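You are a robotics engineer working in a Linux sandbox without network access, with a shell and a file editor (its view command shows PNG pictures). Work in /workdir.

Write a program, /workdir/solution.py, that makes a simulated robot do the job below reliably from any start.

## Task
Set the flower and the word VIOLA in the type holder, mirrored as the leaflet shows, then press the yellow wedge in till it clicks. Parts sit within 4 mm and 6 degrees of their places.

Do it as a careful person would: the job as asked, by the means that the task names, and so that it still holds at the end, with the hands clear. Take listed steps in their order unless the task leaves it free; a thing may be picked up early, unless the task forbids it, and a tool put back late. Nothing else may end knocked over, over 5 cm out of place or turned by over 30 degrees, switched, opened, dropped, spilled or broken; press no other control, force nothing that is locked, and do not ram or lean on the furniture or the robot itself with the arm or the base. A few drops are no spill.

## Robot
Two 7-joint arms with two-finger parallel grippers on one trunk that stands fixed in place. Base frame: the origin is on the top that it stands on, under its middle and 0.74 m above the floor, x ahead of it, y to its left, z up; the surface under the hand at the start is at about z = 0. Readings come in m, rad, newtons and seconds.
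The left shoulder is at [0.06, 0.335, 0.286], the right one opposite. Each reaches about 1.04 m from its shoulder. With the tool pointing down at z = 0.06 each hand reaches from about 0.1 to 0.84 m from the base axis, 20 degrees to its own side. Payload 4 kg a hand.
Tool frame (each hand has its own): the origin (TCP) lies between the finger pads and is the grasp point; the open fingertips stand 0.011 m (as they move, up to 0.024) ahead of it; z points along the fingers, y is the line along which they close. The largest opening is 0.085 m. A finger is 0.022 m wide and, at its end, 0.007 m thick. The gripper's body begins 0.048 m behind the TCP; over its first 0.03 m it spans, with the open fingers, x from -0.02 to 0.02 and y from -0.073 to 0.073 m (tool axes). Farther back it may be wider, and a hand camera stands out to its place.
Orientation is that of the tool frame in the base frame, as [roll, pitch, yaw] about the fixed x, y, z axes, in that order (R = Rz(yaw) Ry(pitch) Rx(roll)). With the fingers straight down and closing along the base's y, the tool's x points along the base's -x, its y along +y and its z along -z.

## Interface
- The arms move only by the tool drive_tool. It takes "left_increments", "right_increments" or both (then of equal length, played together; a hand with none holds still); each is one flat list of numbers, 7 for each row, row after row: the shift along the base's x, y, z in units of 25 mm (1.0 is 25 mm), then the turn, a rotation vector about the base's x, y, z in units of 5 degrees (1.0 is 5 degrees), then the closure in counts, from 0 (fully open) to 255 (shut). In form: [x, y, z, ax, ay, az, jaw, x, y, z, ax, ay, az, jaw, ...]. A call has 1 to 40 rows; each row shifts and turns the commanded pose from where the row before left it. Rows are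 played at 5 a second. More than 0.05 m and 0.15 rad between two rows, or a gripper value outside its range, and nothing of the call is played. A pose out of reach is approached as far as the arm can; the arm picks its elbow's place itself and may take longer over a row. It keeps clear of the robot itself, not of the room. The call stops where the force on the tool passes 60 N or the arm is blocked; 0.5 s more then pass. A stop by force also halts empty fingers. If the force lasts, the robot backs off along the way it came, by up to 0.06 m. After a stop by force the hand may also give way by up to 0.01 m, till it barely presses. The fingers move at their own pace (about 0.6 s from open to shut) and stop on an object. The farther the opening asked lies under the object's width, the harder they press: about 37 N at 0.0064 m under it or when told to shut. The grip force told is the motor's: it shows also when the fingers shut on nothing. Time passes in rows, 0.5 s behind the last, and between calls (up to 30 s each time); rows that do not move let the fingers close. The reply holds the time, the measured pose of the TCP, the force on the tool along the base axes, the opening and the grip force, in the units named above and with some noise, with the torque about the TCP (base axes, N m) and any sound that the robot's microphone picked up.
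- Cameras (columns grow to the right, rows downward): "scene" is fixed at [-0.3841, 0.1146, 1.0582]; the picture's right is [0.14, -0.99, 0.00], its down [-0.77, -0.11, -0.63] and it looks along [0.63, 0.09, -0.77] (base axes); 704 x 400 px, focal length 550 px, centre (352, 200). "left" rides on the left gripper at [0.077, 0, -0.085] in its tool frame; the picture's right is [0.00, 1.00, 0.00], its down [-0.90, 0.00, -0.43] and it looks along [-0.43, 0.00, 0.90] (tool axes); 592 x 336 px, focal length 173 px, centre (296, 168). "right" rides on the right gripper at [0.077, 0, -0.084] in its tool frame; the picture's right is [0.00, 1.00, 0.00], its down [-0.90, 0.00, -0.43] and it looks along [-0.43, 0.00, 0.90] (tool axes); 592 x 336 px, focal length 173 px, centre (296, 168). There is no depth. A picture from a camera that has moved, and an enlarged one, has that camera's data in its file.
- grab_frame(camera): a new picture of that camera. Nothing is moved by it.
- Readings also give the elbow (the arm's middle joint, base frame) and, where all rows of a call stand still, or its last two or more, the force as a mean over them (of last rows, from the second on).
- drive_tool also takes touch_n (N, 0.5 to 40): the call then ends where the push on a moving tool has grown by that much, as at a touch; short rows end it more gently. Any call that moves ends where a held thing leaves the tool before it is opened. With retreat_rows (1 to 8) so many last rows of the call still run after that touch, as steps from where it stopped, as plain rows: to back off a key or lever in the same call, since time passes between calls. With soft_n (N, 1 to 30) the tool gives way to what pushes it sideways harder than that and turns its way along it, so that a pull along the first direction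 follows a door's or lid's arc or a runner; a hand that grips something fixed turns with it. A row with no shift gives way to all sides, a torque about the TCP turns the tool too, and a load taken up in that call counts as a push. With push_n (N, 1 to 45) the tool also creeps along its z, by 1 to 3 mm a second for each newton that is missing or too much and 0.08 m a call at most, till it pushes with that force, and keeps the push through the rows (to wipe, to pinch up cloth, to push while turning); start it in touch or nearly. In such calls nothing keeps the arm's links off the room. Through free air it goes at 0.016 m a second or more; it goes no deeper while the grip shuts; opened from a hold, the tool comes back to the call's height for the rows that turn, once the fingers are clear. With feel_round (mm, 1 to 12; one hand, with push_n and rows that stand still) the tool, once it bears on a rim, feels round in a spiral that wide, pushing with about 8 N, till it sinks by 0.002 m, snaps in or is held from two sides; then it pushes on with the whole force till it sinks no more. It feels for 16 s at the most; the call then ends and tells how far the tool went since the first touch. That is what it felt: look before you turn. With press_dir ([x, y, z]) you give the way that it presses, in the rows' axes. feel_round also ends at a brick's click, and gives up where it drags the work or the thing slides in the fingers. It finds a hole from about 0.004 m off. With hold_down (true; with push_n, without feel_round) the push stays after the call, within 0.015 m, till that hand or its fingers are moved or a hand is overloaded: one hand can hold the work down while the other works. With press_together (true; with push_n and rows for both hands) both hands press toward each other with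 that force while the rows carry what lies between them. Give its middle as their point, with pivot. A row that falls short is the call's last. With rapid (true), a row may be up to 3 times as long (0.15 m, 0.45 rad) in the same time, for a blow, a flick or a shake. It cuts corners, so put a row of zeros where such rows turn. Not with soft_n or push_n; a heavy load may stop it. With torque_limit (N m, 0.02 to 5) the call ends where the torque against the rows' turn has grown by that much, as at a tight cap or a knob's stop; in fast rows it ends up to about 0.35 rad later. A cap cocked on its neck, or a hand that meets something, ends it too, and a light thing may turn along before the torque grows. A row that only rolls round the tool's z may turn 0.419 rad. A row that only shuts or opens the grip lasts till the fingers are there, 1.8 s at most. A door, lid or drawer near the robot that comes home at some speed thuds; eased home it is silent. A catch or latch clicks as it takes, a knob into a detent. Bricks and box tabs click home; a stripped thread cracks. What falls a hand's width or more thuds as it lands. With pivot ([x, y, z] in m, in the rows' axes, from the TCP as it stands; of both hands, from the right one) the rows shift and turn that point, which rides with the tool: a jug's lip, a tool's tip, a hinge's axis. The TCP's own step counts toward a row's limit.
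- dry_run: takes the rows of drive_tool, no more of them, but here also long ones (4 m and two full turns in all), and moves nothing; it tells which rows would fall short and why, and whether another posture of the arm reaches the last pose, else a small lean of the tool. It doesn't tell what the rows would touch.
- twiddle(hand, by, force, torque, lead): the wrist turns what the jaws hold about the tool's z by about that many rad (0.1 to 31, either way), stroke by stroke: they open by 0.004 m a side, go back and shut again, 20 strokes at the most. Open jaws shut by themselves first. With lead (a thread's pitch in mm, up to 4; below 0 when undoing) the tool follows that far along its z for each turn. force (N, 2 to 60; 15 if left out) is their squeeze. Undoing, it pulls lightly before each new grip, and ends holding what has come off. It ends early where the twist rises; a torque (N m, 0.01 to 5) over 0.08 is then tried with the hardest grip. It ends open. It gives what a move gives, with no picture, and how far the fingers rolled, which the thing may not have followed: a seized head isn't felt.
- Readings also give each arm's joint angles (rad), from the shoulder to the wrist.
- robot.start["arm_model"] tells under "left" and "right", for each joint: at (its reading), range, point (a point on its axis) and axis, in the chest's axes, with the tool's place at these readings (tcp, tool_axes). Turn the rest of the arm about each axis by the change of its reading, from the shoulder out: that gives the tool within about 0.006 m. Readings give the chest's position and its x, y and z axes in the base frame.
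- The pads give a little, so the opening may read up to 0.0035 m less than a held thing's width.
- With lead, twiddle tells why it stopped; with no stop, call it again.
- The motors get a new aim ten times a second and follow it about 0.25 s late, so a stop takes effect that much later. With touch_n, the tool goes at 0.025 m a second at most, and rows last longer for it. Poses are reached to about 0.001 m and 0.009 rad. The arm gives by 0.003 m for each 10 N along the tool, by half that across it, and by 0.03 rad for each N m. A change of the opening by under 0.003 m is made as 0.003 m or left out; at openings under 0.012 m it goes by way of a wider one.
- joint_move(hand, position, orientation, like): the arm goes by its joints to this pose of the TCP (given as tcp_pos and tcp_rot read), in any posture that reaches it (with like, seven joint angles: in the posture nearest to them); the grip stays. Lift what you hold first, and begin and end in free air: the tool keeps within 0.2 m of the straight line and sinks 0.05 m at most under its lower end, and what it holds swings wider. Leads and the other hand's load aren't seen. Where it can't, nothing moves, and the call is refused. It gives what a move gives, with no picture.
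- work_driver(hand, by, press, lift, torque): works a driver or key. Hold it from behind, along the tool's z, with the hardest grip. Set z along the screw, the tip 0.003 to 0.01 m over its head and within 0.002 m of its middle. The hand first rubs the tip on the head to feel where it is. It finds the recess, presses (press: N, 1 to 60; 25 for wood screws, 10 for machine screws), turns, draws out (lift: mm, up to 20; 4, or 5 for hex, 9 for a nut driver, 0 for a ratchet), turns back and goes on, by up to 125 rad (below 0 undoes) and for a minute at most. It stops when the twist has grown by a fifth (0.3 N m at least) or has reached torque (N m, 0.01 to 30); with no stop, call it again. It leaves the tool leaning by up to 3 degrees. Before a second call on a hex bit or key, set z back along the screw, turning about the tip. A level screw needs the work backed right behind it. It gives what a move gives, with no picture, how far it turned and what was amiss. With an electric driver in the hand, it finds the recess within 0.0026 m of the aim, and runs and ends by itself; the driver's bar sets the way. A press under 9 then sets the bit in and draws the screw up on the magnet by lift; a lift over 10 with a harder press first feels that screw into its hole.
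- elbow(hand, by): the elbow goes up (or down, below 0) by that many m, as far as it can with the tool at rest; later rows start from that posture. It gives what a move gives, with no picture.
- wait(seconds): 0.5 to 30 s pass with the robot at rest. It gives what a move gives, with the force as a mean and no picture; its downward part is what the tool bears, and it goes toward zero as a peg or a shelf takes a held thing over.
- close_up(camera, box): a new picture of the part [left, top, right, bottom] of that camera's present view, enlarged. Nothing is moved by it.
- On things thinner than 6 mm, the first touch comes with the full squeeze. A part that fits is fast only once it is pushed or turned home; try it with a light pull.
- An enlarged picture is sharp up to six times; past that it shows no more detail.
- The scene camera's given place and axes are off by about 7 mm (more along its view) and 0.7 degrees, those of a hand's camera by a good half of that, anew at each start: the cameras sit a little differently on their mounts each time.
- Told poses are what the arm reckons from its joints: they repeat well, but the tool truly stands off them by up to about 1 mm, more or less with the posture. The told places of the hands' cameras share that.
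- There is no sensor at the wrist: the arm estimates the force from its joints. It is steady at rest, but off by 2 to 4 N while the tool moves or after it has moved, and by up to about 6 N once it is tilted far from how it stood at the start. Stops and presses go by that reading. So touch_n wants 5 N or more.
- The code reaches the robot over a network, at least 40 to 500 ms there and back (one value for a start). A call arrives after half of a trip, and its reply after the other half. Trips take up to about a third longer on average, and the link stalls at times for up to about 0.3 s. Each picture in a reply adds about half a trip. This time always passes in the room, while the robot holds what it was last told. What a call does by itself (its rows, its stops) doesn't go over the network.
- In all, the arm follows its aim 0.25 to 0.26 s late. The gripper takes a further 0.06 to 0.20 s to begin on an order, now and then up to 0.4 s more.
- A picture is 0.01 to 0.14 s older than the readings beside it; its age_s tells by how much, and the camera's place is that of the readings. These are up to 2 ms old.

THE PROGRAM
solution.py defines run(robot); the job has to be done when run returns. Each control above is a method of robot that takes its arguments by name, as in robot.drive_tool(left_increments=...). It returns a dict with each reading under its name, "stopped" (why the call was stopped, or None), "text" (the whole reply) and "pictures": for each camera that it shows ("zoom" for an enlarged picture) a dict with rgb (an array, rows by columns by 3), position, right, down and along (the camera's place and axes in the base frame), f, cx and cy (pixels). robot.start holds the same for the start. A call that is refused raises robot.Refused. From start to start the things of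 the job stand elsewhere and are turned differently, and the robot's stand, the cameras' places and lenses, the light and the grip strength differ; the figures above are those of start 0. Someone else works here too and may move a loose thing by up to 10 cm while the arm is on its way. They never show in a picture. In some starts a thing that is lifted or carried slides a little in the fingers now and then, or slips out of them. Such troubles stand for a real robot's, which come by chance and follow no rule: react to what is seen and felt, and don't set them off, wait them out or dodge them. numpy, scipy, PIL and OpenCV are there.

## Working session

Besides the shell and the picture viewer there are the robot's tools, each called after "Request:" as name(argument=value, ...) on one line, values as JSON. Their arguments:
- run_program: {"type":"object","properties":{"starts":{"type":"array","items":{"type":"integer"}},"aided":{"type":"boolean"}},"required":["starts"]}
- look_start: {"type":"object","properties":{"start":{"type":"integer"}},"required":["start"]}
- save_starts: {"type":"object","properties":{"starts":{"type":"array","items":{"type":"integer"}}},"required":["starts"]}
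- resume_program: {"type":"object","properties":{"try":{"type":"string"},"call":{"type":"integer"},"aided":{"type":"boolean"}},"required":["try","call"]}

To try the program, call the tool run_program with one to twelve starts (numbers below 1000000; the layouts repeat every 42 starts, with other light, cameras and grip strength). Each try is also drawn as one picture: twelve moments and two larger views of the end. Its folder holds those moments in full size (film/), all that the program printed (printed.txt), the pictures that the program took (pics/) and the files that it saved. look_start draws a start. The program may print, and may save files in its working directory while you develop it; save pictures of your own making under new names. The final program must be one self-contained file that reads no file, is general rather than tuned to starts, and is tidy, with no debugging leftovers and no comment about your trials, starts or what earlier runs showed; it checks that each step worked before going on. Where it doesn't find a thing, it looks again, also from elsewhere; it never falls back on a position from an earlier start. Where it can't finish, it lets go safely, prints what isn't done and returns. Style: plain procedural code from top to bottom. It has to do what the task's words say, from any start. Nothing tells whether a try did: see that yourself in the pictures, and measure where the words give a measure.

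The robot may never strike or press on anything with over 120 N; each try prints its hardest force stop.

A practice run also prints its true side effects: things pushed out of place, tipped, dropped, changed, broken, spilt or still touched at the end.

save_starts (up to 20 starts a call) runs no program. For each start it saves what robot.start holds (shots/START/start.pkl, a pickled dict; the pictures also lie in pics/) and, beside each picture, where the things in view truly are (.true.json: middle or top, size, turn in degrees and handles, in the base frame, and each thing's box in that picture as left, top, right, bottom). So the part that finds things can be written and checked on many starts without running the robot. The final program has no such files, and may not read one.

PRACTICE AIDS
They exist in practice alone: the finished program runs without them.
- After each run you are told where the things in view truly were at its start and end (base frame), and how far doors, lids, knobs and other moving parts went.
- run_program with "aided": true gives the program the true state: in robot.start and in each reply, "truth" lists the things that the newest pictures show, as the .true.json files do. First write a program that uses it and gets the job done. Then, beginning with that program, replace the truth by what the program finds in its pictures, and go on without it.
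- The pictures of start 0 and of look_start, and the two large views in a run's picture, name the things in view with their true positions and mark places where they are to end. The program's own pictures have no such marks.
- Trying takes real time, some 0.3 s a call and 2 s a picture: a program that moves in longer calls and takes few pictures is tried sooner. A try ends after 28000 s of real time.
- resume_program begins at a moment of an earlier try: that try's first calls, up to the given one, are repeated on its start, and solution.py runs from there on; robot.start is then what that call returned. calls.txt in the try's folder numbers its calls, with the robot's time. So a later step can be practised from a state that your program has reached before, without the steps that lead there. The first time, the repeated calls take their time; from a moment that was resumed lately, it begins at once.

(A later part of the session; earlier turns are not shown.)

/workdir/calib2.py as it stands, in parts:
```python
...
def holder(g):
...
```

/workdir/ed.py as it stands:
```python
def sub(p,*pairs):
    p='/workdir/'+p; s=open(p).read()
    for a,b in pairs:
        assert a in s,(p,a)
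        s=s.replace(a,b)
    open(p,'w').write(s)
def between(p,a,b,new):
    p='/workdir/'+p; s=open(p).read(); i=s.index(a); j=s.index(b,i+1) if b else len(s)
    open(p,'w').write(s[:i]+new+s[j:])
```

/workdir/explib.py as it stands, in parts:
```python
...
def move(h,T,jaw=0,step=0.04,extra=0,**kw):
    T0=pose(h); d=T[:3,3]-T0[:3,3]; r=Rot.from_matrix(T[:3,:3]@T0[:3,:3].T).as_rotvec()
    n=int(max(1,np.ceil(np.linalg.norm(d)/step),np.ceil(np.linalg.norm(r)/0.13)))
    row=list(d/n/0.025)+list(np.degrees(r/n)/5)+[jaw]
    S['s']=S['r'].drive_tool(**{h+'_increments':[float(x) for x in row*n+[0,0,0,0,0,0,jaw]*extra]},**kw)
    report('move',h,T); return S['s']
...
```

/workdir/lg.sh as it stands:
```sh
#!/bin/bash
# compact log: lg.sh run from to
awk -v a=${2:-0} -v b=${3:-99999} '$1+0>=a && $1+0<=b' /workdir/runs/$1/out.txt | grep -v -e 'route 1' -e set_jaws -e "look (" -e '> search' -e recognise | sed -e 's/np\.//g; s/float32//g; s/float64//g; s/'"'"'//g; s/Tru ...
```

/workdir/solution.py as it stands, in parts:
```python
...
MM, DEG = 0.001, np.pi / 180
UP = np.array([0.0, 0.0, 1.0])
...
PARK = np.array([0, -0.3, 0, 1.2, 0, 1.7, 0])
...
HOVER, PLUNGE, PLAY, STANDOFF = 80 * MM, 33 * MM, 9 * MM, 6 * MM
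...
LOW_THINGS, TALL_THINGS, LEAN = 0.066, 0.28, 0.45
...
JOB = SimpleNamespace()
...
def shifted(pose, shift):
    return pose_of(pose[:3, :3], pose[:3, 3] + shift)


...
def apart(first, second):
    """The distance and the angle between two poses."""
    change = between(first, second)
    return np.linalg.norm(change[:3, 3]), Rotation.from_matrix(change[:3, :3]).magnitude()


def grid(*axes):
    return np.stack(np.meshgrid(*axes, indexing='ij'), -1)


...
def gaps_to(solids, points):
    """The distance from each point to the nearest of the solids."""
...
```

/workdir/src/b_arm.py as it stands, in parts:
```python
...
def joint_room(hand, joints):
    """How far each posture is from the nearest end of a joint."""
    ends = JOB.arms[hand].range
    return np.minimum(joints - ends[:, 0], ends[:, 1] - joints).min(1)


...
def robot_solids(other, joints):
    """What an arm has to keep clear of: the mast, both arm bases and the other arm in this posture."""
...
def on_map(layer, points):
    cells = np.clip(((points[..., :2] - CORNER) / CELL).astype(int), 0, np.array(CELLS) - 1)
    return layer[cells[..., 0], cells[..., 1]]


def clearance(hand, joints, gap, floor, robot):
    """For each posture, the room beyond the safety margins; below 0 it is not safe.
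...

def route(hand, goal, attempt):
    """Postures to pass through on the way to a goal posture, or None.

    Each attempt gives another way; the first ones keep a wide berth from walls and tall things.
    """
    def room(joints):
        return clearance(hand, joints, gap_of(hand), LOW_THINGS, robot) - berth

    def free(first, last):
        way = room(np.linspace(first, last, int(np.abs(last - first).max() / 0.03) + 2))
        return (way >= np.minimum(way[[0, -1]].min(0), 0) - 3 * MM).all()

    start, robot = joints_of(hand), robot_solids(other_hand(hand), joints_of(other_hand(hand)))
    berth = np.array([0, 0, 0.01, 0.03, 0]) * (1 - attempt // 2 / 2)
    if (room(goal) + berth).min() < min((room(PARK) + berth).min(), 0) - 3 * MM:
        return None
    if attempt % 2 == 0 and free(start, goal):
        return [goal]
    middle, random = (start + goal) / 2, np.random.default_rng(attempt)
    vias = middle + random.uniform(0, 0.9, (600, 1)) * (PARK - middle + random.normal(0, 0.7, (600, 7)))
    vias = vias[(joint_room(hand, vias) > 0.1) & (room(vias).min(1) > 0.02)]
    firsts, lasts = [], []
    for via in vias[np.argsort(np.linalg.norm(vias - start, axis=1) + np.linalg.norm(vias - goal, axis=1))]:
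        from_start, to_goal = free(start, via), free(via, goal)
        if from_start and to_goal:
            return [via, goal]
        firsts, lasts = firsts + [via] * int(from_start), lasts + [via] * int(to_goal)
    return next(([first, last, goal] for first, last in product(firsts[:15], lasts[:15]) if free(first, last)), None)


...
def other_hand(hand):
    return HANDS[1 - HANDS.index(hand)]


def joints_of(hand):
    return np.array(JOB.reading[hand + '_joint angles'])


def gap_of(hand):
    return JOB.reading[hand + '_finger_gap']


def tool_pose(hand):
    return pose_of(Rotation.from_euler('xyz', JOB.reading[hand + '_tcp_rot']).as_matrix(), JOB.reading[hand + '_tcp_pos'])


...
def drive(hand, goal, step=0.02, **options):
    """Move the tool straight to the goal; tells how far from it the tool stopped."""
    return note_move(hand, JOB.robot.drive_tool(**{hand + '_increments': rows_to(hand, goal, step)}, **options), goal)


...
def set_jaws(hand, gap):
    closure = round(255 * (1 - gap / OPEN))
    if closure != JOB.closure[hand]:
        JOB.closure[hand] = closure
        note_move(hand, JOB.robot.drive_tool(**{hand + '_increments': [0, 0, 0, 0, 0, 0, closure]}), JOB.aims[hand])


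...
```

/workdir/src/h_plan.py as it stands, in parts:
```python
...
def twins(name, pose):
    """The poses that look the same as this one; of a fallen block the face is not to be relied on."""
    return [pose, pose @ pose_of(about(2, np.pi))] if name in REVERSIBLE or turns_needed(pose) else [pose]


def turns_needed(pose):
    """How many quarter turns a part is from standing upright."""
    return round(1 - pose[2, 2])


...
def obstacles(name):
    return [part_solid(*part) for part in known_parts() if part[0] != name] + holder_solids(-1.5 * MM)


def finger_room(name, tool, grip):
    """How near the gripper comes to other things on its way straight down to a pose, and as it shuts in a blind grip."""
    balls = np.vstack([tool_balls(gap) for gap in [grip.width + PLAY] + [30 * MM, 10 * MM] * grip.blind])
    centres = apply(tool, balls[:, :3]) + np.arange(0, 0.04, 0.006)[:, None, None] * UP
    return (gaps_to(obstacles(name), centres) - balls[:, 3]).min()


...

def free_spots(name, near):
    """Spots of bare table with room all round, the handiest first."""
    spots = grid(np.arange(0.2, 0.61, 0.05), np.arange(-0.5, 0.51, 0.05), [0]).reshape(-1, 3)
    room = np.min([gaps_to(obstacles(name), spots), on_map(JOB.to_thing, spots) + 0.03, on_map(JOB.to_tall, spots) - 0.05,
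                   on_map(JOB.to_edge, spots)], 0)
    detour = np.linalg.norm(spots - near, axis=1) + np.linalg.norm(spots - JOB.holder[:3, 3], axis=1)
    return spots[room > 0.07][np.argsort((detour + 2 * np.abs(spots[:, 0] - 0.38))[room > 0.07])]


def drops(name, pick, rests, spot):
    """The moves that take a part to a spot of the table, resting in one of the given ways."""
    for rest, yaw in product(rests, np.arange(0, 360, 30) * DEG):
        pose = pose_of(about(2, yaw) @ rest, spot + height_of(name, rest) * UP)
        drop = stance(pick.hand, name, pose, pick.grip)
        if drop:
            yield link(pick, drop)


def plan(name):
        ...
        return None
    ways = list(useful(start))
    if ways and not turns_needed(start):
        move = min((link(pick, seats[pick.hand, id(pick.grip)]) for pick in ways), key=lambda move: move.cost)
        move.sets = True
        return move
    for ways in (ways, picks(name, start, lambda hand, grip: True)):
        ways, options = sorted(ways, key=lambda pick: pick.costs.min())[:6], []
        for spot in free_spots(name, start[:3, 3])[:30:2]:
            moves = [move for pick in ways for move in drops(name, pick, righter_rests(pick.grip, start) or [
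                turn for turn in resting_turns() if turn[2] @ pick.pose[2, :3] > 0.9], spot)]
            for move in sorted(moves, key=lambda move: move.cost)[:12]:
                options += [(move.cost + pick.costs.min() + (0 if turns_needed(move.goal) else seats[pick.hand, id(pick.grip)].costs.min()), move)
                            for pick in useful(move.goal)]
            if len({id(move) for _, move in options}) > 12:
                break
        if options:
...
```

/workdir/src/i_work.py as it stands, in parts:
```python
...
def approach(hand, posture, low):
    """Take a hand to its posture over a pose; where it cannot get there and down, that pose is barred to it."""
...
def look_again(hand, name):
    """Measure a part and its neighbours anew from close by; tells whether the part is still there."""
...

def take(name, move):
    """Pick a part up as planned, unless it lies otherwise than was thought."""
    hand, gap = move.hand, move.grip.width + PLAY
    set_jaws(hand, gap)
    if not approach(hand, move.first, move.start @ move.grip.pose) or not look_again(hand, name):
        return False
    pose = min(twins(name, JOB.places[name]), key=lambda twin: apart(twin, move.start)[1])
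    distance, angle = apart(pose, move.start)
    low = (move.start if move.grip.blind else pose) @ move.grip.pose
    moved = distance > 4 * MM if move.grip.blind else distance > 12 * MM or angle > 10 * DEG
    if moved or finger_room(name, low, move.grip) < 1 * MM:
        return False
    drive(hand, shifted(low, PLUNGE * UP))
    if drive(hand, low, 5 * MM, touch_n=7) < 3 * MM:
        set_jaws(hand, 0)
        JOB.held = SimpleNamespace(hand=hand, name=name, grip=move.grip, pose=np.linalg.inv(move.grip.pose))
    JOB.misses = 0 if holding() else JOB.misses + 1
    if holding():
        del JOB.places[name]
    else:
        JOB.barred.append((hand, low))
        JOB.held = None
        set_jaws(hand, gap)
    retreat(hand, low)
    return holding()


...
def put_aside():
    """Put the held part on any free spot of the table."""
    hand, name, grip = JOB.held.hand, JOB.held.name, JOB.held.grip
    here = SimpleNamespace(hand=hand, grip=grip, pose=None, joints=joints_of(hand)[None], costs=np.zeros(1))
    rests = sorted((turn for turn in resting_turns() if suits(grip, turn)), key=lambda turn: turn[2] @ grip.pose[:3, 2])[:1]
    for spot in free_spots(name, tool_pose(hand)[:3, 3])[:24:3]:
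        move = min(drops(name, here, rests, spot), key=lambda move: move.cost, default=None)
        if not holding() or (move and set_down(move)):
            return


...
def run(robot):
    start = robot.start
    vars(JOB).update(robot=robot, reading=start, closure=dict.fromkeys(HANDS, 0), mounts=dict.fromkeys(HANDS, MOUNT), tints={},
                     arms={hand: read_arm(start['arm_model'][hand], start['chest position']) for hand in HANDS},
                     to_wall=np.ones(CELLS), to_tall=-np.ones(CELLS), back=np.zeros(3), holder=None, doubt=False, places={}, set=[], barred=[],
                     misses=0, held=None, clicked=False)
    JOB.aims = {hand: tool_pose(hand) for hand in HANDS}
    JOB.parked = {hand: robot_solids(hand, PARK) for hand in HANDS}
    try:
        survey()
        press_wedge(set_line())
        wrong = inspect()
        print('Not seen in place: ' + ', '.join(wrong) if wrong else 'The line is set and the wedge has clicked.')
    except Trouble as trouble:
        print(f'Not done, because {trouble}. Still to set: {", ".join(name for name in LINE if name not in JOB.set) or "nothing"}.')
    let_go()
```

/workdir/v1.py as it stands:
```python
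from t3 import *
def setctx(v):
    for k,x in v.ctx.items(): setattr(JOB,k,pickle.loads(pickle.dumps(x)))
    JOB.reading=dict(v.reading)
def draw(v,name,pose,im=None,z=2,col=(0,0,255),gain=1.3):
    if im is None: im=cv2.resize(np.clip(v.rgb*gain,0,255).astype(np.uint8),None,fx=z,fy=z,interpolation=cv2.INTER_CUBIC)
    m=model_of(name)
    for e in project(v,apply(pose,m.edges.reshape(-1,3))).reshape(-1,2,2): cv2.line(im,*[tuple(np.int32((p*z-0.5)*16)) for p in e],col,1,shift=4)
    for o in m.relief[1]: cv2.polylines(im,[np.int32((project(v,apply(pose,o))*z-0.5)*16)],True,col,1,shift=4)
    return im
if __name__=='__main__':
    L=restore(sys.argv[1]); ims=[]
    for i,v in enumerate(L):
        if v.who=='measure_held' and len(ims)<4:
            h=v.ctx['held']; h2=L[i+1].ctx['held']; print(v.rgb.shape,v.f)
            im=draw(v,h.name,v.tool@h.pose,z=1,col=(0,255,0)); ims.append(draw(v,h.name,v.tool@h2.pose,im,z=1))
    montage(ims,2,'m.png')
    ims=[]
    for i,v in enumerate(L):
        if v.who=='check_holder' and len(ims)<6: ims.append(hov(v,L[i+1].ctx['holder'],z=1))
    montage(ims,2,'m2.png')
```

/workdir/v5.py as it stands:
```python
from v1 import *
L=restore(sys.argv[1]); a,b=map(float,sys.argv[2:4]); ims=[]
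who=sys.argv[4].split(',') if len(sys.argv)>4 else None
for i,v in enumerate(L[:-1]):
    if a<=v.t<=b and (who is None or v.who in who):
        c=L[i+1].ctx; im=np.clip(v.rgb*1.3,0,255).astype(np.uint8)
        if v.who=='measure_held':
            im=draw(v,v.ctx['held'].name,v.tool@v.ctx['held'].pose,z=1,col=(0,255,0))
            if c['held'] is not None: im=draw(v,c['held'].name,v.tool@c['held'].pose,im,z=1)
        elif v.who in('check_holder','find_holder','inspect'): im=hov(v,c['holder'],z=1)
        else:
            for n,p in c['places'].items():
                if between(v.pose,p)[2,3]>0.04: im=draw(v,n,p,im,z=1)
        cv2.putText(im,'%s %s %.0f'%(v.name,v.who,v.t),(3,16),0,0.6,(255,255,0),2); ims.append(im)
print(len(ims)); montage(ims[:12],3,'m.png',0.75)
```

```bash
cd /workdir; python - <<'E'
from ed import *
between('src/b_arm.py','def route(','    firsts, lasts = [], []','''def route(hand, goal, attempt):
    """Postures to pass through on the way to a goal posture, or None.

    Each attempt gives another way; the first ones keep the widest berth from walls and tall things.
    """
    def room(joints):
        return clearance(hand, joints, gap_of(hand), LOW_THINGS, robot)

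    def free(first, last):
        way = room(np.linspace(first, last, int(np.abs(last - first).max() / 0.03) + 2))
        return (way >= np.minimum(way[[0, -1]].min(0), berth) - 3 * MM).all()

    start, robot = joints_of(hand), robot_solids(other_hand(hand), joints_of(other_hand(hand)))
    berth = np.array([0, 0, 0.01, 0.03, 0]) / (1 + attempt // 2)
    if room(goal).min() < min(room(PARK).min(), 0) - 3 * MM:
        return None
    if attempt % 2 == 0 and free(start, goal):
        return [goal]
    middle, random = (start + goal) / 2, np.random.default_rng(attempt)
    vias = middle + random.uniform(0, 0.9, (600, 1)) * (PARK - middle + random.normal(0, 0.7, (600, 7)))
    vias = vias[(joint_room(hand, vias) > 0.1) & (room(vias) > berth + 0.02).all(1)]
''')
between('src/h_plan.py','def free_spots(','def drops(','''def free_spots(name, near):
    """Spots of bare table with room all round, the handiest first."""
    spots = grid(np.arange(0.2, 0.61, 0.05), np.arange(-0.5, 0.51, 0.05), [0]).reshape(-1, 3)
    room = np.min([gaps_to(obstacles(name), spots), on_map(JOB.to_thing, spots) + 0.03,
                   on_map(JOB.to_tall, spots) - 0.05, on_map(JOB.to_edge, spots) - 0.02], 0)
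    detour = np.linalg.norm(spots - near, axis=1) + np.linalg.norm(spots - JOB.holder[:3, 3], axis=1)
    costs = detour + 2 * np.abs(spots[:, 0] - 0.38) + 40 * np.maximum(0.07 - room, 0)
    return spots[room > 0.05][np.argsort(costs[room > 0.05])]


''')
sub('src/h_plan.py',("free_spots(name, start[:3, 3])[:30:2]","free_spots(name, start[:3, 3])[:50:2]"))
sub('src/i_work.py',("free_spots(name, tool_pose(hand)[:3, 3])[:24:3]","free_spots(name, tool_pose(hand)[:3, 3])"),
("misses=0, held=None","misses=0, surprises=0, held=None"))
between('src/i_work.py','def take(','    drive(hand, shifted(low, PLUNGE * UP))\n    if drive','''def grip_pose(name, move):
    """Where the tool is to take a part, going by the last look; None if the part lies otherwise than was thought.

    A fallen part can look alike in different ways of lying, so when the looks keep differing, the plan is kept.
    """
    pose = min(twins(name, JOB.places[name]), key=lambda twin: apart(twin, move.start)[1])
    distance, angle = apart(pose, move.start)
    same_outline = np.abs(between(pose, move.start)[:3, :3]).max(0).min() > np.cos(10 * DEG)
    if move.grip.blind or (JOB.surprises > 1 and turns_needed(move.start) and same_outline):
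        pose, as_thought = move.start, distance < 5 * MM
    else:
        as_thought = distance < 12 * MM and angle < 10 * DEG
    low = pose @ move.grip.pose
    return low if as_thought and finger_room(name, low, move.grip) > 1 * MM else None


def take(name, move):
    """Pick a part up as planned; tells whether that was done."""
    hand, gap = move.hand, move.grip.width + PLAY
    set_jaws(hand, gap)
    if not approach(hand, move.first, move.start @ move.grip.pose) or not look_again(hand, name):
        return False
    low = grip_pose(name, move)
    JOB.surprises = JOB.surprises + 1 if low is None else 0
    if low is None:
        return False
''')
E
./build.sh; wc -l solution.py; cat build.sh
```

```text
1503 lines
1503 solution.py
#!/bin/bash
cd /workdir && python - "$@" <<'P'
import glob,sys
s='\n\n\n'.join(open(f).read().strip('\n') for f in sorted(glob.glob('src/[a-w]_*.py')))+'\n'
if sys.argv[1:]!=['final']: s+=open('src/z_dev.py').read()
else: s=''.join(l for l in s.splitlines(True) if 'JOB.share' not in l)
open('solution.py','w').write(s); compile(s,'s','exec'); print(len(s.splitlines()),'lines')
P
```

Request:
run_program(starts=[48,55,44,46,49,52,53,54], aided=true)

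```text
start 48: the program ran to its end; ended at 921 s after 594 calls; force stops 0; side effects: none; picture: runs/024_start48/film.png
truly, at the start (base frame, m): type holder middle [0.271, 0.225, 0.014], turned -134.0 degrees; flower block middle [0.469, 0.221, 0.013], turned 118.0 degrees; letter v block middle [0.407, 0.186, 0.013], turned -90.0 degrees; letter i block middle [0.187, 0.104, 0.013], turned 70.0 degrees; letter o block middle [0.52, 0.317, 0.013], turned 105.0 degrees; letter l block middle [0.233, 0.052, 0.013], turned -87.0 degrees; letter a block middle [0.326, 0.108, 0.013], turned 13.0 degrees; yellow wedge middle [0.202, 0.295, 0.008], turned 55.0 degrees; leaflet middle [0.516, 0.013, 0.133], turned -143.0 degrees; letter f block middle [0.14, 0.1, 0.013], turned -141.0 degrees; letter t block middle [0.437, 0.398, 0.013], turned -131.0 degrees
truly, at the end (base frame, m): type holder middle [0.271, 0.225, 0.014], turned -134.0 degrees; flower block middle [0.232, 0.184, 0.029], turned -134.0 degrees; letter v block middle [0.247, 0.199, 0.029], turned -134.0 degrees; letter i block middle [0.258, 0.211, 0.029], turned 46.0 degrees; letter o block middle [0.27, 0.224, 0.029], turned -134.0 degrees; letter l block middle [0.284, 0.238, 0.029], turned -134.0 degrees; letter a block middle [0.297, 0.253, 0.029], turned -134.0 degrees; yellow wedge middle [0.312, 0.267, 0.031], turned 46.0 degrees
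The line is set and the wedge has clicked.

start 55: the program ran to its end; ended at 919 s after 578 calls; force stops 0; side effects: none; picture: runs/024_start55/film.png
truly, at the start (base frame, m): type holder middle [0.188, 0.08, 0.014], turned -90.0 degrees; flower block middle [0.257, 0.054, 0.013], turned 15.0 degrees; letter v block middle [0.336, 0.23, 0.013], turned 173.0 degrees; letter i block middle [0.108, 0.014, 0.013], turned 176.0 degrees; letter o block middle [0.219, 0.246, 0.013], turned 80.0 degrees; letter l block middle [0.369, -0.05, 0.013], turned 4.0 degrees; letter a block middle [0.263, -0.106, 0.013], turned 10.0 degrees; yellow wedge middle [0.208, 0.359, 0.008], turned 0.0 degrees; leaflet middle [0.544, -0.004, 0.133], turned -104.0 degrees; letter f block middle [0.178, -0.13, 0.013], turned -96.0 degrees; letter t block middle [0.178, 0.29, 0.013], turned -86.0 degrees
truly, at the end (base frame, m): type holder middle [0.188, 0.08, 0.014], turned -90.0 degrees; flower block middle [0.188, 0.024, 0.029], turned -90.0 degrees; letter v block middle [0.188, 0.045, 0.029], turned -90.0 degrees; letter i block middle [0.188, 0.062, 0.029], turned 90.0 degrees; letter o block middle [0.188, 0.079, 0.029], turned -90.0 degrees; letter l block middle [0.188, 0.099, 0.029], turned -90.0 degrees; letter a block middle [0.188, 0.118, 0.029], turned -90.0 degrees; yellow wedge middle [0.188, 0.139, 0.031], turned -90.0 degrees
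The line is set and the wedge has clicked.

start 44: the program ran to its end; ended at 1067 s after 629 calls; force stops 0; side effects: none; picture: runs/024_start44/film.png
truly, at the start (base frame, m): type holder middle [0.153, -0.058, 0.014], turned -92.0 degrees; flower block middle [0.378, -0.002, 0.013], turned -21.0 degrees; letter v block middle [0.257, 0.09, 0.013], turned -11.0 degrees; letter i block middle [0.086, -0.249, 0.013], turned 154.0 degrees; letter o block middle [0.239, -0.258, 0.013], turned -34.0 degrees; letter l block middle [0.157, -0.379, 0.013], turned -145.0 degrees; letter a block middle [0.289, -0.061, 0.013], turned -156.0 degrees; yellow wedge middle [0.238, -0.176, 0.008], turned 0.0 degrees; leaflet middle [0.546, -0.091, 0.133], turned -84.0 degrees; letter f block middle [0.178, -0.28, 0.013], turned -96.0 degrees
truly, at the end (base frame, m): type holder middle [0.153, -0.058, 0.014], turned -92.0 degrees; flower block middle [0.15, -0.115, 0.029], turned -92.0 degrees; letter v block middle [0.151, -0.093, 0.029], turned -92.0 degrees; letter i block middle [0.152, -0.077, 0.029], turned 88.0 degrees; letter o block middle [0.153, -0.059, 0.029], turned 88.0 degrees; letter l block middle [0.154, -0.039, 0.029], turned -92.0 degrees; letter a block middle [0.154, -0.02, 0.029], turned -92.0 degrees; yellow wedge middle [0.155, 0.001, 0.031], turned 88.0 degrees
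The line is set and the wedge has clicked.

start 46: the program ran to its end; ended at 751 s after 462 calls; force stops 0; side effects: none; picture: runs/024_start46/film.png
truly, at the start (base frame, m): type holder middle [0.19, 0.112, 0.014], turned -96.0 degrees; flower block middle [0.089, 0.121, 0.013], turned -172.0 degrees; letter v block middle [0.35, 0.345, 0.013], turned -35.0 degrees; letter i block middle [0.372, 0.182, 0.013], turned -156.0 degrees; letter o block middle [0.197, 0.272, 0.013], turned 76.0 degrees; letter l block middle [0.302, 0.158, 0.013], turned -27.0 degrees; letter a block middle [0.317, 0.252, 0.013], turned 160.0 degrees; yellow wedge middle [0.092, -0.019, 0.008], turned -1.0 degrees; leaflet middle [0.529, 0.087, 0.133], turned -94.0 degrees; letter f block middle [0.178, -0.08, 0.013], turned -96.0 degrees; letter t block middle [0.178, 0.34, 0.013], turned -86.0 degrees
truly, at the end (base frame, m): type holder middle [0.19, 0.112, 0.014], turned -96.0 degrees; flower block middle [0.184, 0.056, 0.029], turned -96.0 degrees; letter v block middle [0.186, 0.078, 0.029], turned -96.0 degrees; letter i block middle [0.188, 0.094, 0.029], turned 84.0 degrees; letter o block middle [0.189, 0.112, 0.029], turned -96.0 degrees; letter l block middle [0.192, 0.132, 0.029], turned -96.0 degrees; letter a block middle [0.194, 0.152, 0.029], turned -97.0 degrees; yellow wedge middle [0.196, 0.171, 0.031], turned -96.0 degrees
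The line is set and the wedge has clicked.

start 49: the program ran to its end; ended at 554 s after 401 calls; force stops 0; side effects: none; picture: runs/024_start49/film.png
truly, at the start (base frame, m): type holder middle [0.223, 0.421, 0.014], turned 51.0 degrees; flower block middle [0.298, 0.248, 0.013], turned 70.0 degrees; letter v block middle [0.438, 0.08, 0.013], turned -115.0 degrees; letter i block middle [0.412, 0.221, 0.013], turned -164.0 degrees; letter o block middle [0.349, 0.126, 0.013], turned 6.0 degrees; letter l block middle [0.302, 0.321, 0.013], turned 86.0 degrees; letter a block middle [0.198, 0.123, 0.013], turned 11.0 degrees; yellow wedge middle [0.125, 0.177, 0.008], turned 147.0 degrees; leaflet middle [0.599, 0.02, 0.133], turned -131.0 degrees; letter t block middle [0.437, 0.398, 0.013], turned -131.0 degrees; letter f block middle [0.14, 0.1, 0.013], turned -141.0 degrees
truly, at the end (base frame, m): type holder middle [0.223, 0.421, 0.014], turned 51.0 degrees; flower block middle [0.258, 0.465, 0.029], turned 51.0 degrees; letter v block middle [0.245, 0.448, 0.029], turned 51.0 degrees; letter i block middle [0.235, 0.435, 0.029], turned -129.0 degrees; letter o block middle [0.224, 0.422, 0.029], turned 51.0 degrees; letter l block middle [0.211, 0.406, 0.029], turned 51.0 degrees; letter a block middle [0.199, 0.391, 0.029], turned 51.0 degrees; yellow wedge middle [0.186, 0.375, 0.031], turned 51.0 degrees
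The line is set and the wedge has clicked.

start 52: the program ran to its end; ended at 635 s after 419 calls; force stops 0; side effects: none; picture: runs/024_start52/film.png
truly, at the start (base frame, m): type holder middle [0.088, 0.138, 0.014], turned -10.0 degrees; flower block middle [0.28, 0.266, 0.013], turned -37.0 degrees; letter v block middle [0.111, 0.241, 0.013], turned 21.0 degrees; letter i block middle [0.185, -0.143, 0.013], turned 152.0 degrees; letter o block middle [0.237, -0.035, 0.013], turned -134.0 degrees; letter l block middle [0.388, 0.227, 0.013], turned 149.0 degrees; letter a block middle [0.242, 0.05, 0.013], turned -146.0 degrees; yellow wedge middle [0.239, 0.185, 0.008], turned 13.0 degrees; leaflet middle [0.574, 0.071, 0.133], turned -79.0 degrees; letter f block middle [0.228, -0.13, 0.013], turned -96.0 degrees; letter t block middle [0.228, 0.29, 0.013], turned -86.0 degrees
truly, at the end (base frame, m): type holder middle [0.088, 0.138, 0.014], turned -10.0 degrees; flower block middle [0.143, 0.127, 0.029], turned -10.0 degrees; letter v block middle [0.122, 0.132, 0.029], turned -10.0 degrees; letter i block middle [0.106, 0.135, 0.029], turned 170.0 degrees; letter o block middle [0.089, 0.137, 0.029], turned 170.0 degrees; letter l block middle [0.069, 0.141, 0.029], turned -10.0 degrees; letter a block middle [0.05, 0.145, 0.029], turned -10.0 degrees; yellow wedge middle [-0.033, 0.186, 0.008], turned 63.0 degrees
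Not done, because the wedge is not to be seen. Still to set: wedge.

start 53: the program ran to its end; ended at 540 s after 366 calls; force stops 0; side effects: none; picture: runs/024_start53/film.png
truly, at the start (base frame, m): type holder middle [0.188, 0.18, 0.014], turned -90.0 degrees; flower block middle [0.27, 0.185, 0.013], turned 126.0 degrees; letter v block middle [0.161, 0.443, 0.013], turned -169.0 degrees; letter i block middle [0.319, 0.217, 0.013], turned -116.0 degrees; letter o block middle [0.327, 0.15, 0.013], turned 158.0 degrees; letter l block middle [0.286, -0.025, 0.013], turned 77.0 degrees; letter a block middle [0.109, 0.025, 0.013], turned -159.0 degrees; yellow wedge middle [0.088, 0.147, 0.008], turned -152.0 degrees; leaflet middle [0.519, 0.062, 0.133], turned -79.0 degrees; letter f block middle [0.178, -0.03, 0.013], turned -96.0 degrees; letter t block middle [0.178, 0.39, 0.013], turned -86.0 degrees
truly, at the end (base frame, m): type holder middle [0.188, 0.18, 0.014], turned -90.0 degrees; flower block middle [0.188, 0.124, 0.029], turned -90.0 degrees; letter v block middle [0.188, 0.145, 0.029], turned -90.0 degrees; letter i block middle [0.188, 0.162, 0.029], turned 90.0 degrees; letter o block middle [0.188, 0.179, 0.029], turned 90.0 degrees; letter l block middle [0.188, 0.199, 0.029], turned -90.0 degrees; letter a block middle [0.188, 0.218, 0.029], turned -90.0 degrees; yellow wedge middle [0.188, 0.239, 0.031], turned -90.0 degrees
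The line is set and the wedge has clicked.

start 54: the program ran to its end; ended at 765 s after 433 calls; force stops 0; side effects: none; picture: runs/024_start54/film.png
truly, at the start (base frame, m): type holder middle [0.207, 0.153, 0.014], turned -94.0 degrees; flower block middle [0.131, 0.147, 0.013], turned 30.0 degrees; letter v block middle [0.211, -0.007, 0.013], turned -1.0 degrees; letter i block middle [0.037, 0.148, 0.013], turned -95.0 degrees; letter o block middle [0.271, -0.028, 0.013], turned -164.0 degrees; letter l block middle [0.064, 0.227, 0.013], turned 90.0 degrees; letter a block middle [0.118, -0.038, 0.013], turned 25.0 degrees; yellow wedge middle [0.311, 0.094, 0.008], turned -106.0 degrees; leaflet middle [0.536, 0.114, 0.133], turned -73.0 degrees; letter t block middle [0.178, 0.34, 0.013], turned -86.0 degrees; letter f block middle [0.178, -0.08, 0.013], turned -96.0 degrees
truly, at the end (base frame, m): type holder middle [0.206, 0.153, 0.014], turned -94.0 degrees; flower block middle [0.202, 0.097, 0.029], turned -94.0 degrees; letter v block middle [0.203, 0.118, 0.029], turned -94.0 degrees; letter i block middle [0.205, 0.135, 0.029], turned -94.0 degrees; letter o block middle [0.206, 0.152, 0.029], turned -94.0 degrees; letter l block middle [0.208, 0.172, 0.029], turned -94.0 degrees; letter a block middle [0.209, 0.191, 0.029], turned -94.0 degrees; yellow wedge middle [0.211, 0.212, 0.031], turned -94.0 degrees
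The line is set and the wedge has clicked.
```

```bash
cd /workdir; python sm.py 024 | sed -E 's/>inspect( ok\([^)]*\)){7}/>inspect7/; s/>inspect( ok\([^)]*\))*/>insp/g' | cut -c1-900; W=200 ./lg.sh 024_start52 520 640 | grep -v travel; python v5.py 024_start52 550 640 search,lookouts,set_line,scan
```

```text
024_start44  fl0:-0.3/-0.0
  76:V[l 0] >FORCEDROP h33.2 noseat 103:[lx 0 BLIND45] >put_aside h2.1 >review >insp 136:[l 0] h-1.0 ok(-0.0)
  174:I[lx -20>-20] SLIP h32.6 nodown 208:[l -40>50] SLIP notake 235:[l 50>-40] h0.2 293:[l 0] SLIP notravel noseat 313:[l 0] h-0.1 ok(-0.32)
  344:O[l 0] SLIP notravel noseat 359:[l 0] >FORCEDROP h32.5 noseat 386:[lx 0 BLIND45] >put_aside h1.2 >review >insp 417:[lx -40>50] notake 448:[lx 50>-40] DQ notake 468:[lx 50>-40] h-0.8 510:[l 0] h-0.3 ok(-0.0)
  545:L[l -10] >FORCEDROP h33.1 noseat 573:[lx 0 BLIND45] >put_aside h1.3 >review >insp 611:[lx -40>50] notake 625:[rx -40>50] notake 642:[lx -40>50] h0.4 686:[lx -40>50] SLIP notravel nodown 714:[l 50>-40] h-0.0 761:[l 0] h-0.2 ok(-0.32)
  792:A[r 0] >FORCEDROP h32.8 noseat 824:[rx 0 BLIND45] >put_aside h0.3 >review >insp 854:[r 0] h-0.6 ok(-0.33)
  890:w[l -40>50] SLIP notake 916:[l -40>50] h1.7 954:[l 0] >FORCEDROP h33.3 noseat 982:[lx 0 BLIND45] >put_aside h-2.5 >review >insp 1014:[l 0] h-0.1 ok(0.0) >press_wedge {['heard: snap']} >insp7 >let_go END t1066.7 cpu127
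024_start46 
  25:f[r 0] >FORCEDROP h33.2 noseat 67:[rx 0 BLIND45] >put_aside h0.8 >review >insp 94:[rx -40>50] slid(-0.0,-0.5,-0) h2.0 139:[r 0] notake 145:[r 0] h-0.8 ok(-0.0) Vl-10:-0.6/0.0
  217:I[r 0] >FORCEDROP h32.4 noseat 248:[lx -40>50] notake 265:[rx 0>0] notake 279:[rx -40>50] h1.8 308:[rx -40>50] h1.3 350:[r 0] h-0.9 ok(-0.33)
  380:O[r 0] notake 393:[r 0] notake 403:[r 0] >FORCEDROP h32.4 noseat 424:[rx 0 BLIND45] >put_aside h1.1 >review >insp 451:[l -40>50] notake 467:[l -40>50] h0.9 505:[r 0] h-0.3 ok(-0.32) Lr0:-0.0/-0.0 Ar0:-0.1/-0.98
  609:w[l 20>20] notake 625:[l 50>-40] notake 634:[l 20>20] h-0.5 658:[l -40>50] h0.8 699:[r 0] h0.5 ok(0.0) >press_wedge {['heard: snap']} >insp7 >let_go END t750.9 cpu92
024_start48  fr0:-0.2/0.0 Vr0:-0.1/0.0
  106:I[r 0] >FORCEDROP h33.1 noseat 127:[rx 0 BLIND45] >put_aside h-1.3 >review >insp 160:[rx 0>0] h0.2 200:[lx 50>-40] h0.1 247:[r 20] h-0.4 ok(-0.0)
  283:O[l 10] >FORCEDROP h33.5 noseat 322:[rx 0 BLIND45] >put_aside h2.7 >review >insp 362:[l -40>50] h0.8 399:[l -10] h-0.3 ok(-0.0)
  428:L[r 0] notake 449:[r 10] notake 461:[r 0] h0.3 ok(0.0) Ar0:-0.4/-0.33
  532:w[r 50>-40] h-1.0 574:[l 0] >FORCEDROP h33.1 noseat 605:[lx -15 BLIND45] >put_aside h-1.7 >review >insp MISFIT(-4.15) MISFIT(-6.07) notravel MISFIT(-4.24) MISFIT(-6.15) NOFIT MISFIT(-4.27) MISFIT(-6.11) notravel MISFIT(-4.33) MISFIT(-6.08) NOFIT MISFIT(-3.94) MISFIT(-6.06) NOFIT
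  693:L[rx 0 BLIND45] notake 703:[rx 0 BLIND45] notake 706:[rx 0 BLIND45] >put_aside h1.2 >review >insp 732:[rx 0 BLIND45] >put_aside h1.1 >review >insp 772:[r 0] h0.4 ok(-0.33) Ar0:0.8/-0.0
  836:w[lx -40>50] h1.4 876:[l 10] h1.3 ok(0.0) >press_wedge {['heard: snap']} >insp7 >let_go END t920.4 cpu71
024_start49  fl20:-1.1/0.0 Vl-10:-0.1/-0.0 Il-10:-0.6/-0.0 Ol20:-0.7/0.31 Ll30:-0.4/-0.0 Al30:-0.1/-0.3
  207:w[l 50>-40] h-1.1 237:[l -30] >FORCEDROP h32.9 noseat 255:[rx 0>0] SLIP notravel nodown 278:[rx 0>0] h-0.3 299:[l -40>50] notake 320:[l 50>-40] notake 330:[l 50>-40] SLIP notravel nodown 350:[lx 0>0] h0.3 376:[l -40>50] SLIP notravel nodown 395:[lx 50>-40] h-0.6 426:[l 30] NOFIT noseat >put_aside h-1.9 >review >insp 465:[l 30] slid(0.5,-4.0,3) NOFIT noseat >put_aside slid(0.5,-5.5,3) h-0.8 >review >insp 503:[l 30] h22.8 h0.4 ok(0.0) >press_wedge {['heard: snap']} >insp7 >let_go END t553.5 cpu39
024_start52  fr0:-0.5/0.0
  65:V[r -30] >FORCEDROP h32.6 noseat 91:[rx 0>0] h0.0 116:[lx -40>50] REFUSED h1.0 151:[r 0] notake 174:[r 0] notake 185:[r 0] h-0.2 ok(-0.33) Il20:0.9/-0.0
  249:O[r 0] slid(0.0,-3.0,0) >FORCEDROP h32.5 noseat 281:[rx 0 BLIND45] >put_aside h1.6 >review >insp 308:[r 0] h0.0 ok(0.0) Lr0:-0.2/0.01 Ar0:-0.1/0.0
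  406:w[rx 0>0] h0.3 429:[r -40>50] SLIP notravel nodown 458:[l 0>0] h-0.6 487:[l -40>50] h1.2 520:[r 20] >FORCEDROP h32.8 noseat NOFIT NOFIT >let_go END t635.3 cpu55
024_start53  fr0:-1.2/-0.33
  78:V[l 40>40] h0.1 114:[l -20] h-0.5 ok(-0.36)
  144:I[r 0] >FORCEDROP h32.5 noseat 167:[rx 0 BLIND45] >put_aside h17.5 >review >insp 192:[lx -40>50] h1.9 228:[r 0] h-1.2 ok(-0.33) Or0:-1.9/-1.0 Lr0:-0.6/-0.32 Ar0:-0.5/0.33
  365:w[rx 0>0] h-0.2 388:[r -40>50] h1.8 427:[r 0] >FORCEDROP h32.1 noseat 451:[rx 0 BLIND45] >put_aside h-1.6 >review >insp 486:[r 0] h-0.1 ok(0.0) >press_wedge {['heard: snap']} >insp7 >let_go END t540.3 cpu49
024_start54  fr0:-0.1/-0.01
  88:V[r 0] >FORCEDROP h32.9 noseat 122:[rx 0 BLIND45] >put_aside h0.6 >review >insp 160:[r 0] DQ slid(0.0,-3.0,-0) h-1.2 ok(-0.33) Ir0:-1.4/-0.66 Or0:-0.4/0.01
  269:L[r -10] slid(-0.0,-2.5,3) >FORCEDROP h32.7 noseat 307:[rx 0 BLIND45] >put_aside SLIP notravel nodown >review >insp MISFIT(-3.6) MISFIT(-4.42) MISFIT(-4.0) MISFIT(-3.49) MISFIT(-3.9) MISFIT(-4.9) MISFIT(-3.88) NOFIT MISFIT(-4.05) NOFIT
  419:O[rx 0 BLIND45] >put_aside h1.2 >review >insp 459:[r 0] h-0.8 ok(-0.0) Lr0:-1.1/0.0 Ar10:-1.2/-0.31
  576:w[l 50>-40] h-0.8 634:[r 0] slid(-0.0,-2.5,0) >FORCEDROP h32.8 noseat 672:[rx 0 BLIND45] >put_aside h-8.5 >review >insp 706:[r 0] h0.2 ok(0.0) >press_wedge {['heard: snap']} >insp7 >let_go END t765.0 cpu48
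024_start55 
  26:f[l 0] >FORCEDROP h33.3 noseat 65:[lx 0 BLIND45] >put_aside h0.8 >review >insp 94:[l 0] h-0.1 ok(-0.0) Vr0:1.7/-0.65
  164:I[r 10] slid(1.0,-0.5,6) h-0.4 ok(-0.32)
  197:O[r 0] >FORCEDROP h32.1 noseat 218:[lx -40>50] notake 229:[rx 0>0] notake 242:[lx -40>50] h0.8 278:[lx -40>50] h1.6 319:[r 0] h-0.9 ok(-0.32) Lr0:3.4/-0.65
  400:A[r 10] SLIP notravel noseat 428:[rx 0>0] h0.4 464:[lx -40>50] h0.1 506:[r 0] >FORCEDROP h32.8 noseat 540:[rx 0 BLIND45] >put_aside h1.3 >review >insp 568:[lx 0>0] h0.1 598:[rx -40>50] h2.4 637:[r 0] h-0.6 ok(-0.65)
  670:w[rx 0>0] h-0.2 699:[r -40>50] SLIP notravel nodown 718:[r 50>-40] REFUSED REFUSED REFUSED REFUSED REFUSED REFUSED notravel nodown >put_aside h-0.8 764:[r 0] >FORCEDROP h32.9 noseat 800:[rx -10>-10] h0.6 834:[r 50>-40] h-0.6 871:[r 0] h0.2 ok(0.0) >press_wedge {['heard: snap']} >insp7 >let_go END t918.5 cpu87
 520.2 set_down True 
 520.2 next_move (wedge, right, sets, 28, 20, 20, (400.0 400.0 14.8|0.0 0.0 -90.0), (34.8 149.3 31.0|0.0 -0.0 -10.6), 2.6) 
 530.4 route 2 
 536.0 identify [399.0, 399.0] True None [(wedge, (399.3 400.3 14.8|0.0 -0.0 89.5), 0.95, TE(-0.7 1.3|-0.5) z15.0)]
 540.0 drive (r, z38.1, err, [-0.1, -0.1, -0.4], F, [-1.3, 0.6, 2.1], gap, 0.0369, , {touch_n: 7}) 
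 543.3 take (wedge, True) 
 543.3 route 2 
 548.2 measure_held ([0.96, (1.0 -0.0 -0.0|-0.0 0.0 0.0)], TE(-1.1 -1.2|0.5) z111.0) 
 548.2 fit_holder (True, [0.57, 1.9], (91.6 136.5 -0.0|0.0 -0.0 -9.4), TE(3.6 -1.5|0.6) z14.0) 
 549.6 > FORCEDROP
 552.9 lower 32.8 
 554.1 seat False 
 561.8 fit_holder (True, [0.74, 50.04], (92.0 138.6 -0.0|0.0 -0.0 -10.6), TE(4.0 0.6|-0.6) z14.0) 
 561.8 fit_holder (True, [0.74, 50.5], (92.0 138.6 -0.0|0.0 -0.0 -10.6), TE(4.0 0.6|-0.6) z14.0) 
 565.3 fit_holder (True, [0.88, 51.31], (87.8 137.2 0.0|0.0 0.0 -10.4), TE(-0.2 -0.8|-0.4) z14.0) 
 565.3 fit_holder (True, [0.88, 50.52], (87.8 137.2 0.0|0.0 0.0 -10.4), TE(-0.2 -0.8|-0.4) z14.0) 
 569.9 fit_holder (True, [0.65, 48.84], (90.2 136.1 -0.0|-0.0 -0.0 -10.6), TE(2.2 -1.9|-0.6) z14.0) 
 569.9 fit_holder (True, [0.67, 50.21], (90.2 136.1 -0.0|-0.0 -0.0 -10.6), TE(2.2 -1.9|-0.6) z14.0) 
 575.7 fit_holder (True, [0.88, 43.97], (87.6 137.9 0.0|0.0 0.0 -10.5), TE(-0.4 -0.1|-0.5) z14.0) 
 575.7 fit_holder (True, [0.88, 43.97], (87.6 137.9 0.0|0.0 0.0 -10.5), TE(-0.4 -0.1|-0.5) z14.0) 
 581.1 fit_holder (True, [0.68, 47.55], (91.5 140.8 -0.0|0.0 -0.0 -10.6), TE(3.5 2.8|-0.6) z14.0) 
 581.1 fit_holder (True, [0.66, 49.48], (91.5 140.8 -0.0|0.0 -0.0 -10.6), TE(3.5 2.8|-0.6) z14.0) 
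 586.0 fit_holder (True, [0.81, 51.47], (88.5 135.6 0.0|0.0 -0.0 -10.6), TE(0.5 -2.4|-0.6) z14.0) 
 586.0 fit_holder (True, [0.81, 51.73], (88.5 135.6 0.0|0.0 -0.0 -10.6), TE(0.5 -2.4|-0.6) z14.0) 
 593.9 fit_holder (True, [0.73, 50.62], (87.2 134.4 -0.0|-0.0 0.0 -10.1), TE(-0.8 -3.6|-0.1) z14.0) 
 593.9 fit_holder (True, [0.73, 51.68], (87.2 134.4 -0.0|-0.0 0.0 -10.1), TE(-0.8 -3.6|-0.1) z14.0) 
 604.8 fit_holder (False_, [0.16, -50.0], (125.0 -255.0 0.0|0.0 0.0 60.0), TE(37.0 -393.0|70.0) z14.0) 
 615.8 fit_holder (True, [0.73, 40.91], (89.0 140.4 -0.0|0.0 -0.0 -10.4), TE(1.0 2.4|-0.4) z14.0) 
 615.8 fit_holder (True, [0.73, 41.44], (89.0 140.4 -0.0|0.0 -0.0 -10.4), TE(1.0 2.4|-0.4) z14.0) 
 626.8 fit_holder (False_, [0.19, -48.0], (120.0 -320.0 0.0|0.0 0.0 136.0), TE(32.0 -458.0|-34.0) z14.0) 
 626.8 > let_go ()
 635.3 END cpu 55
12
```

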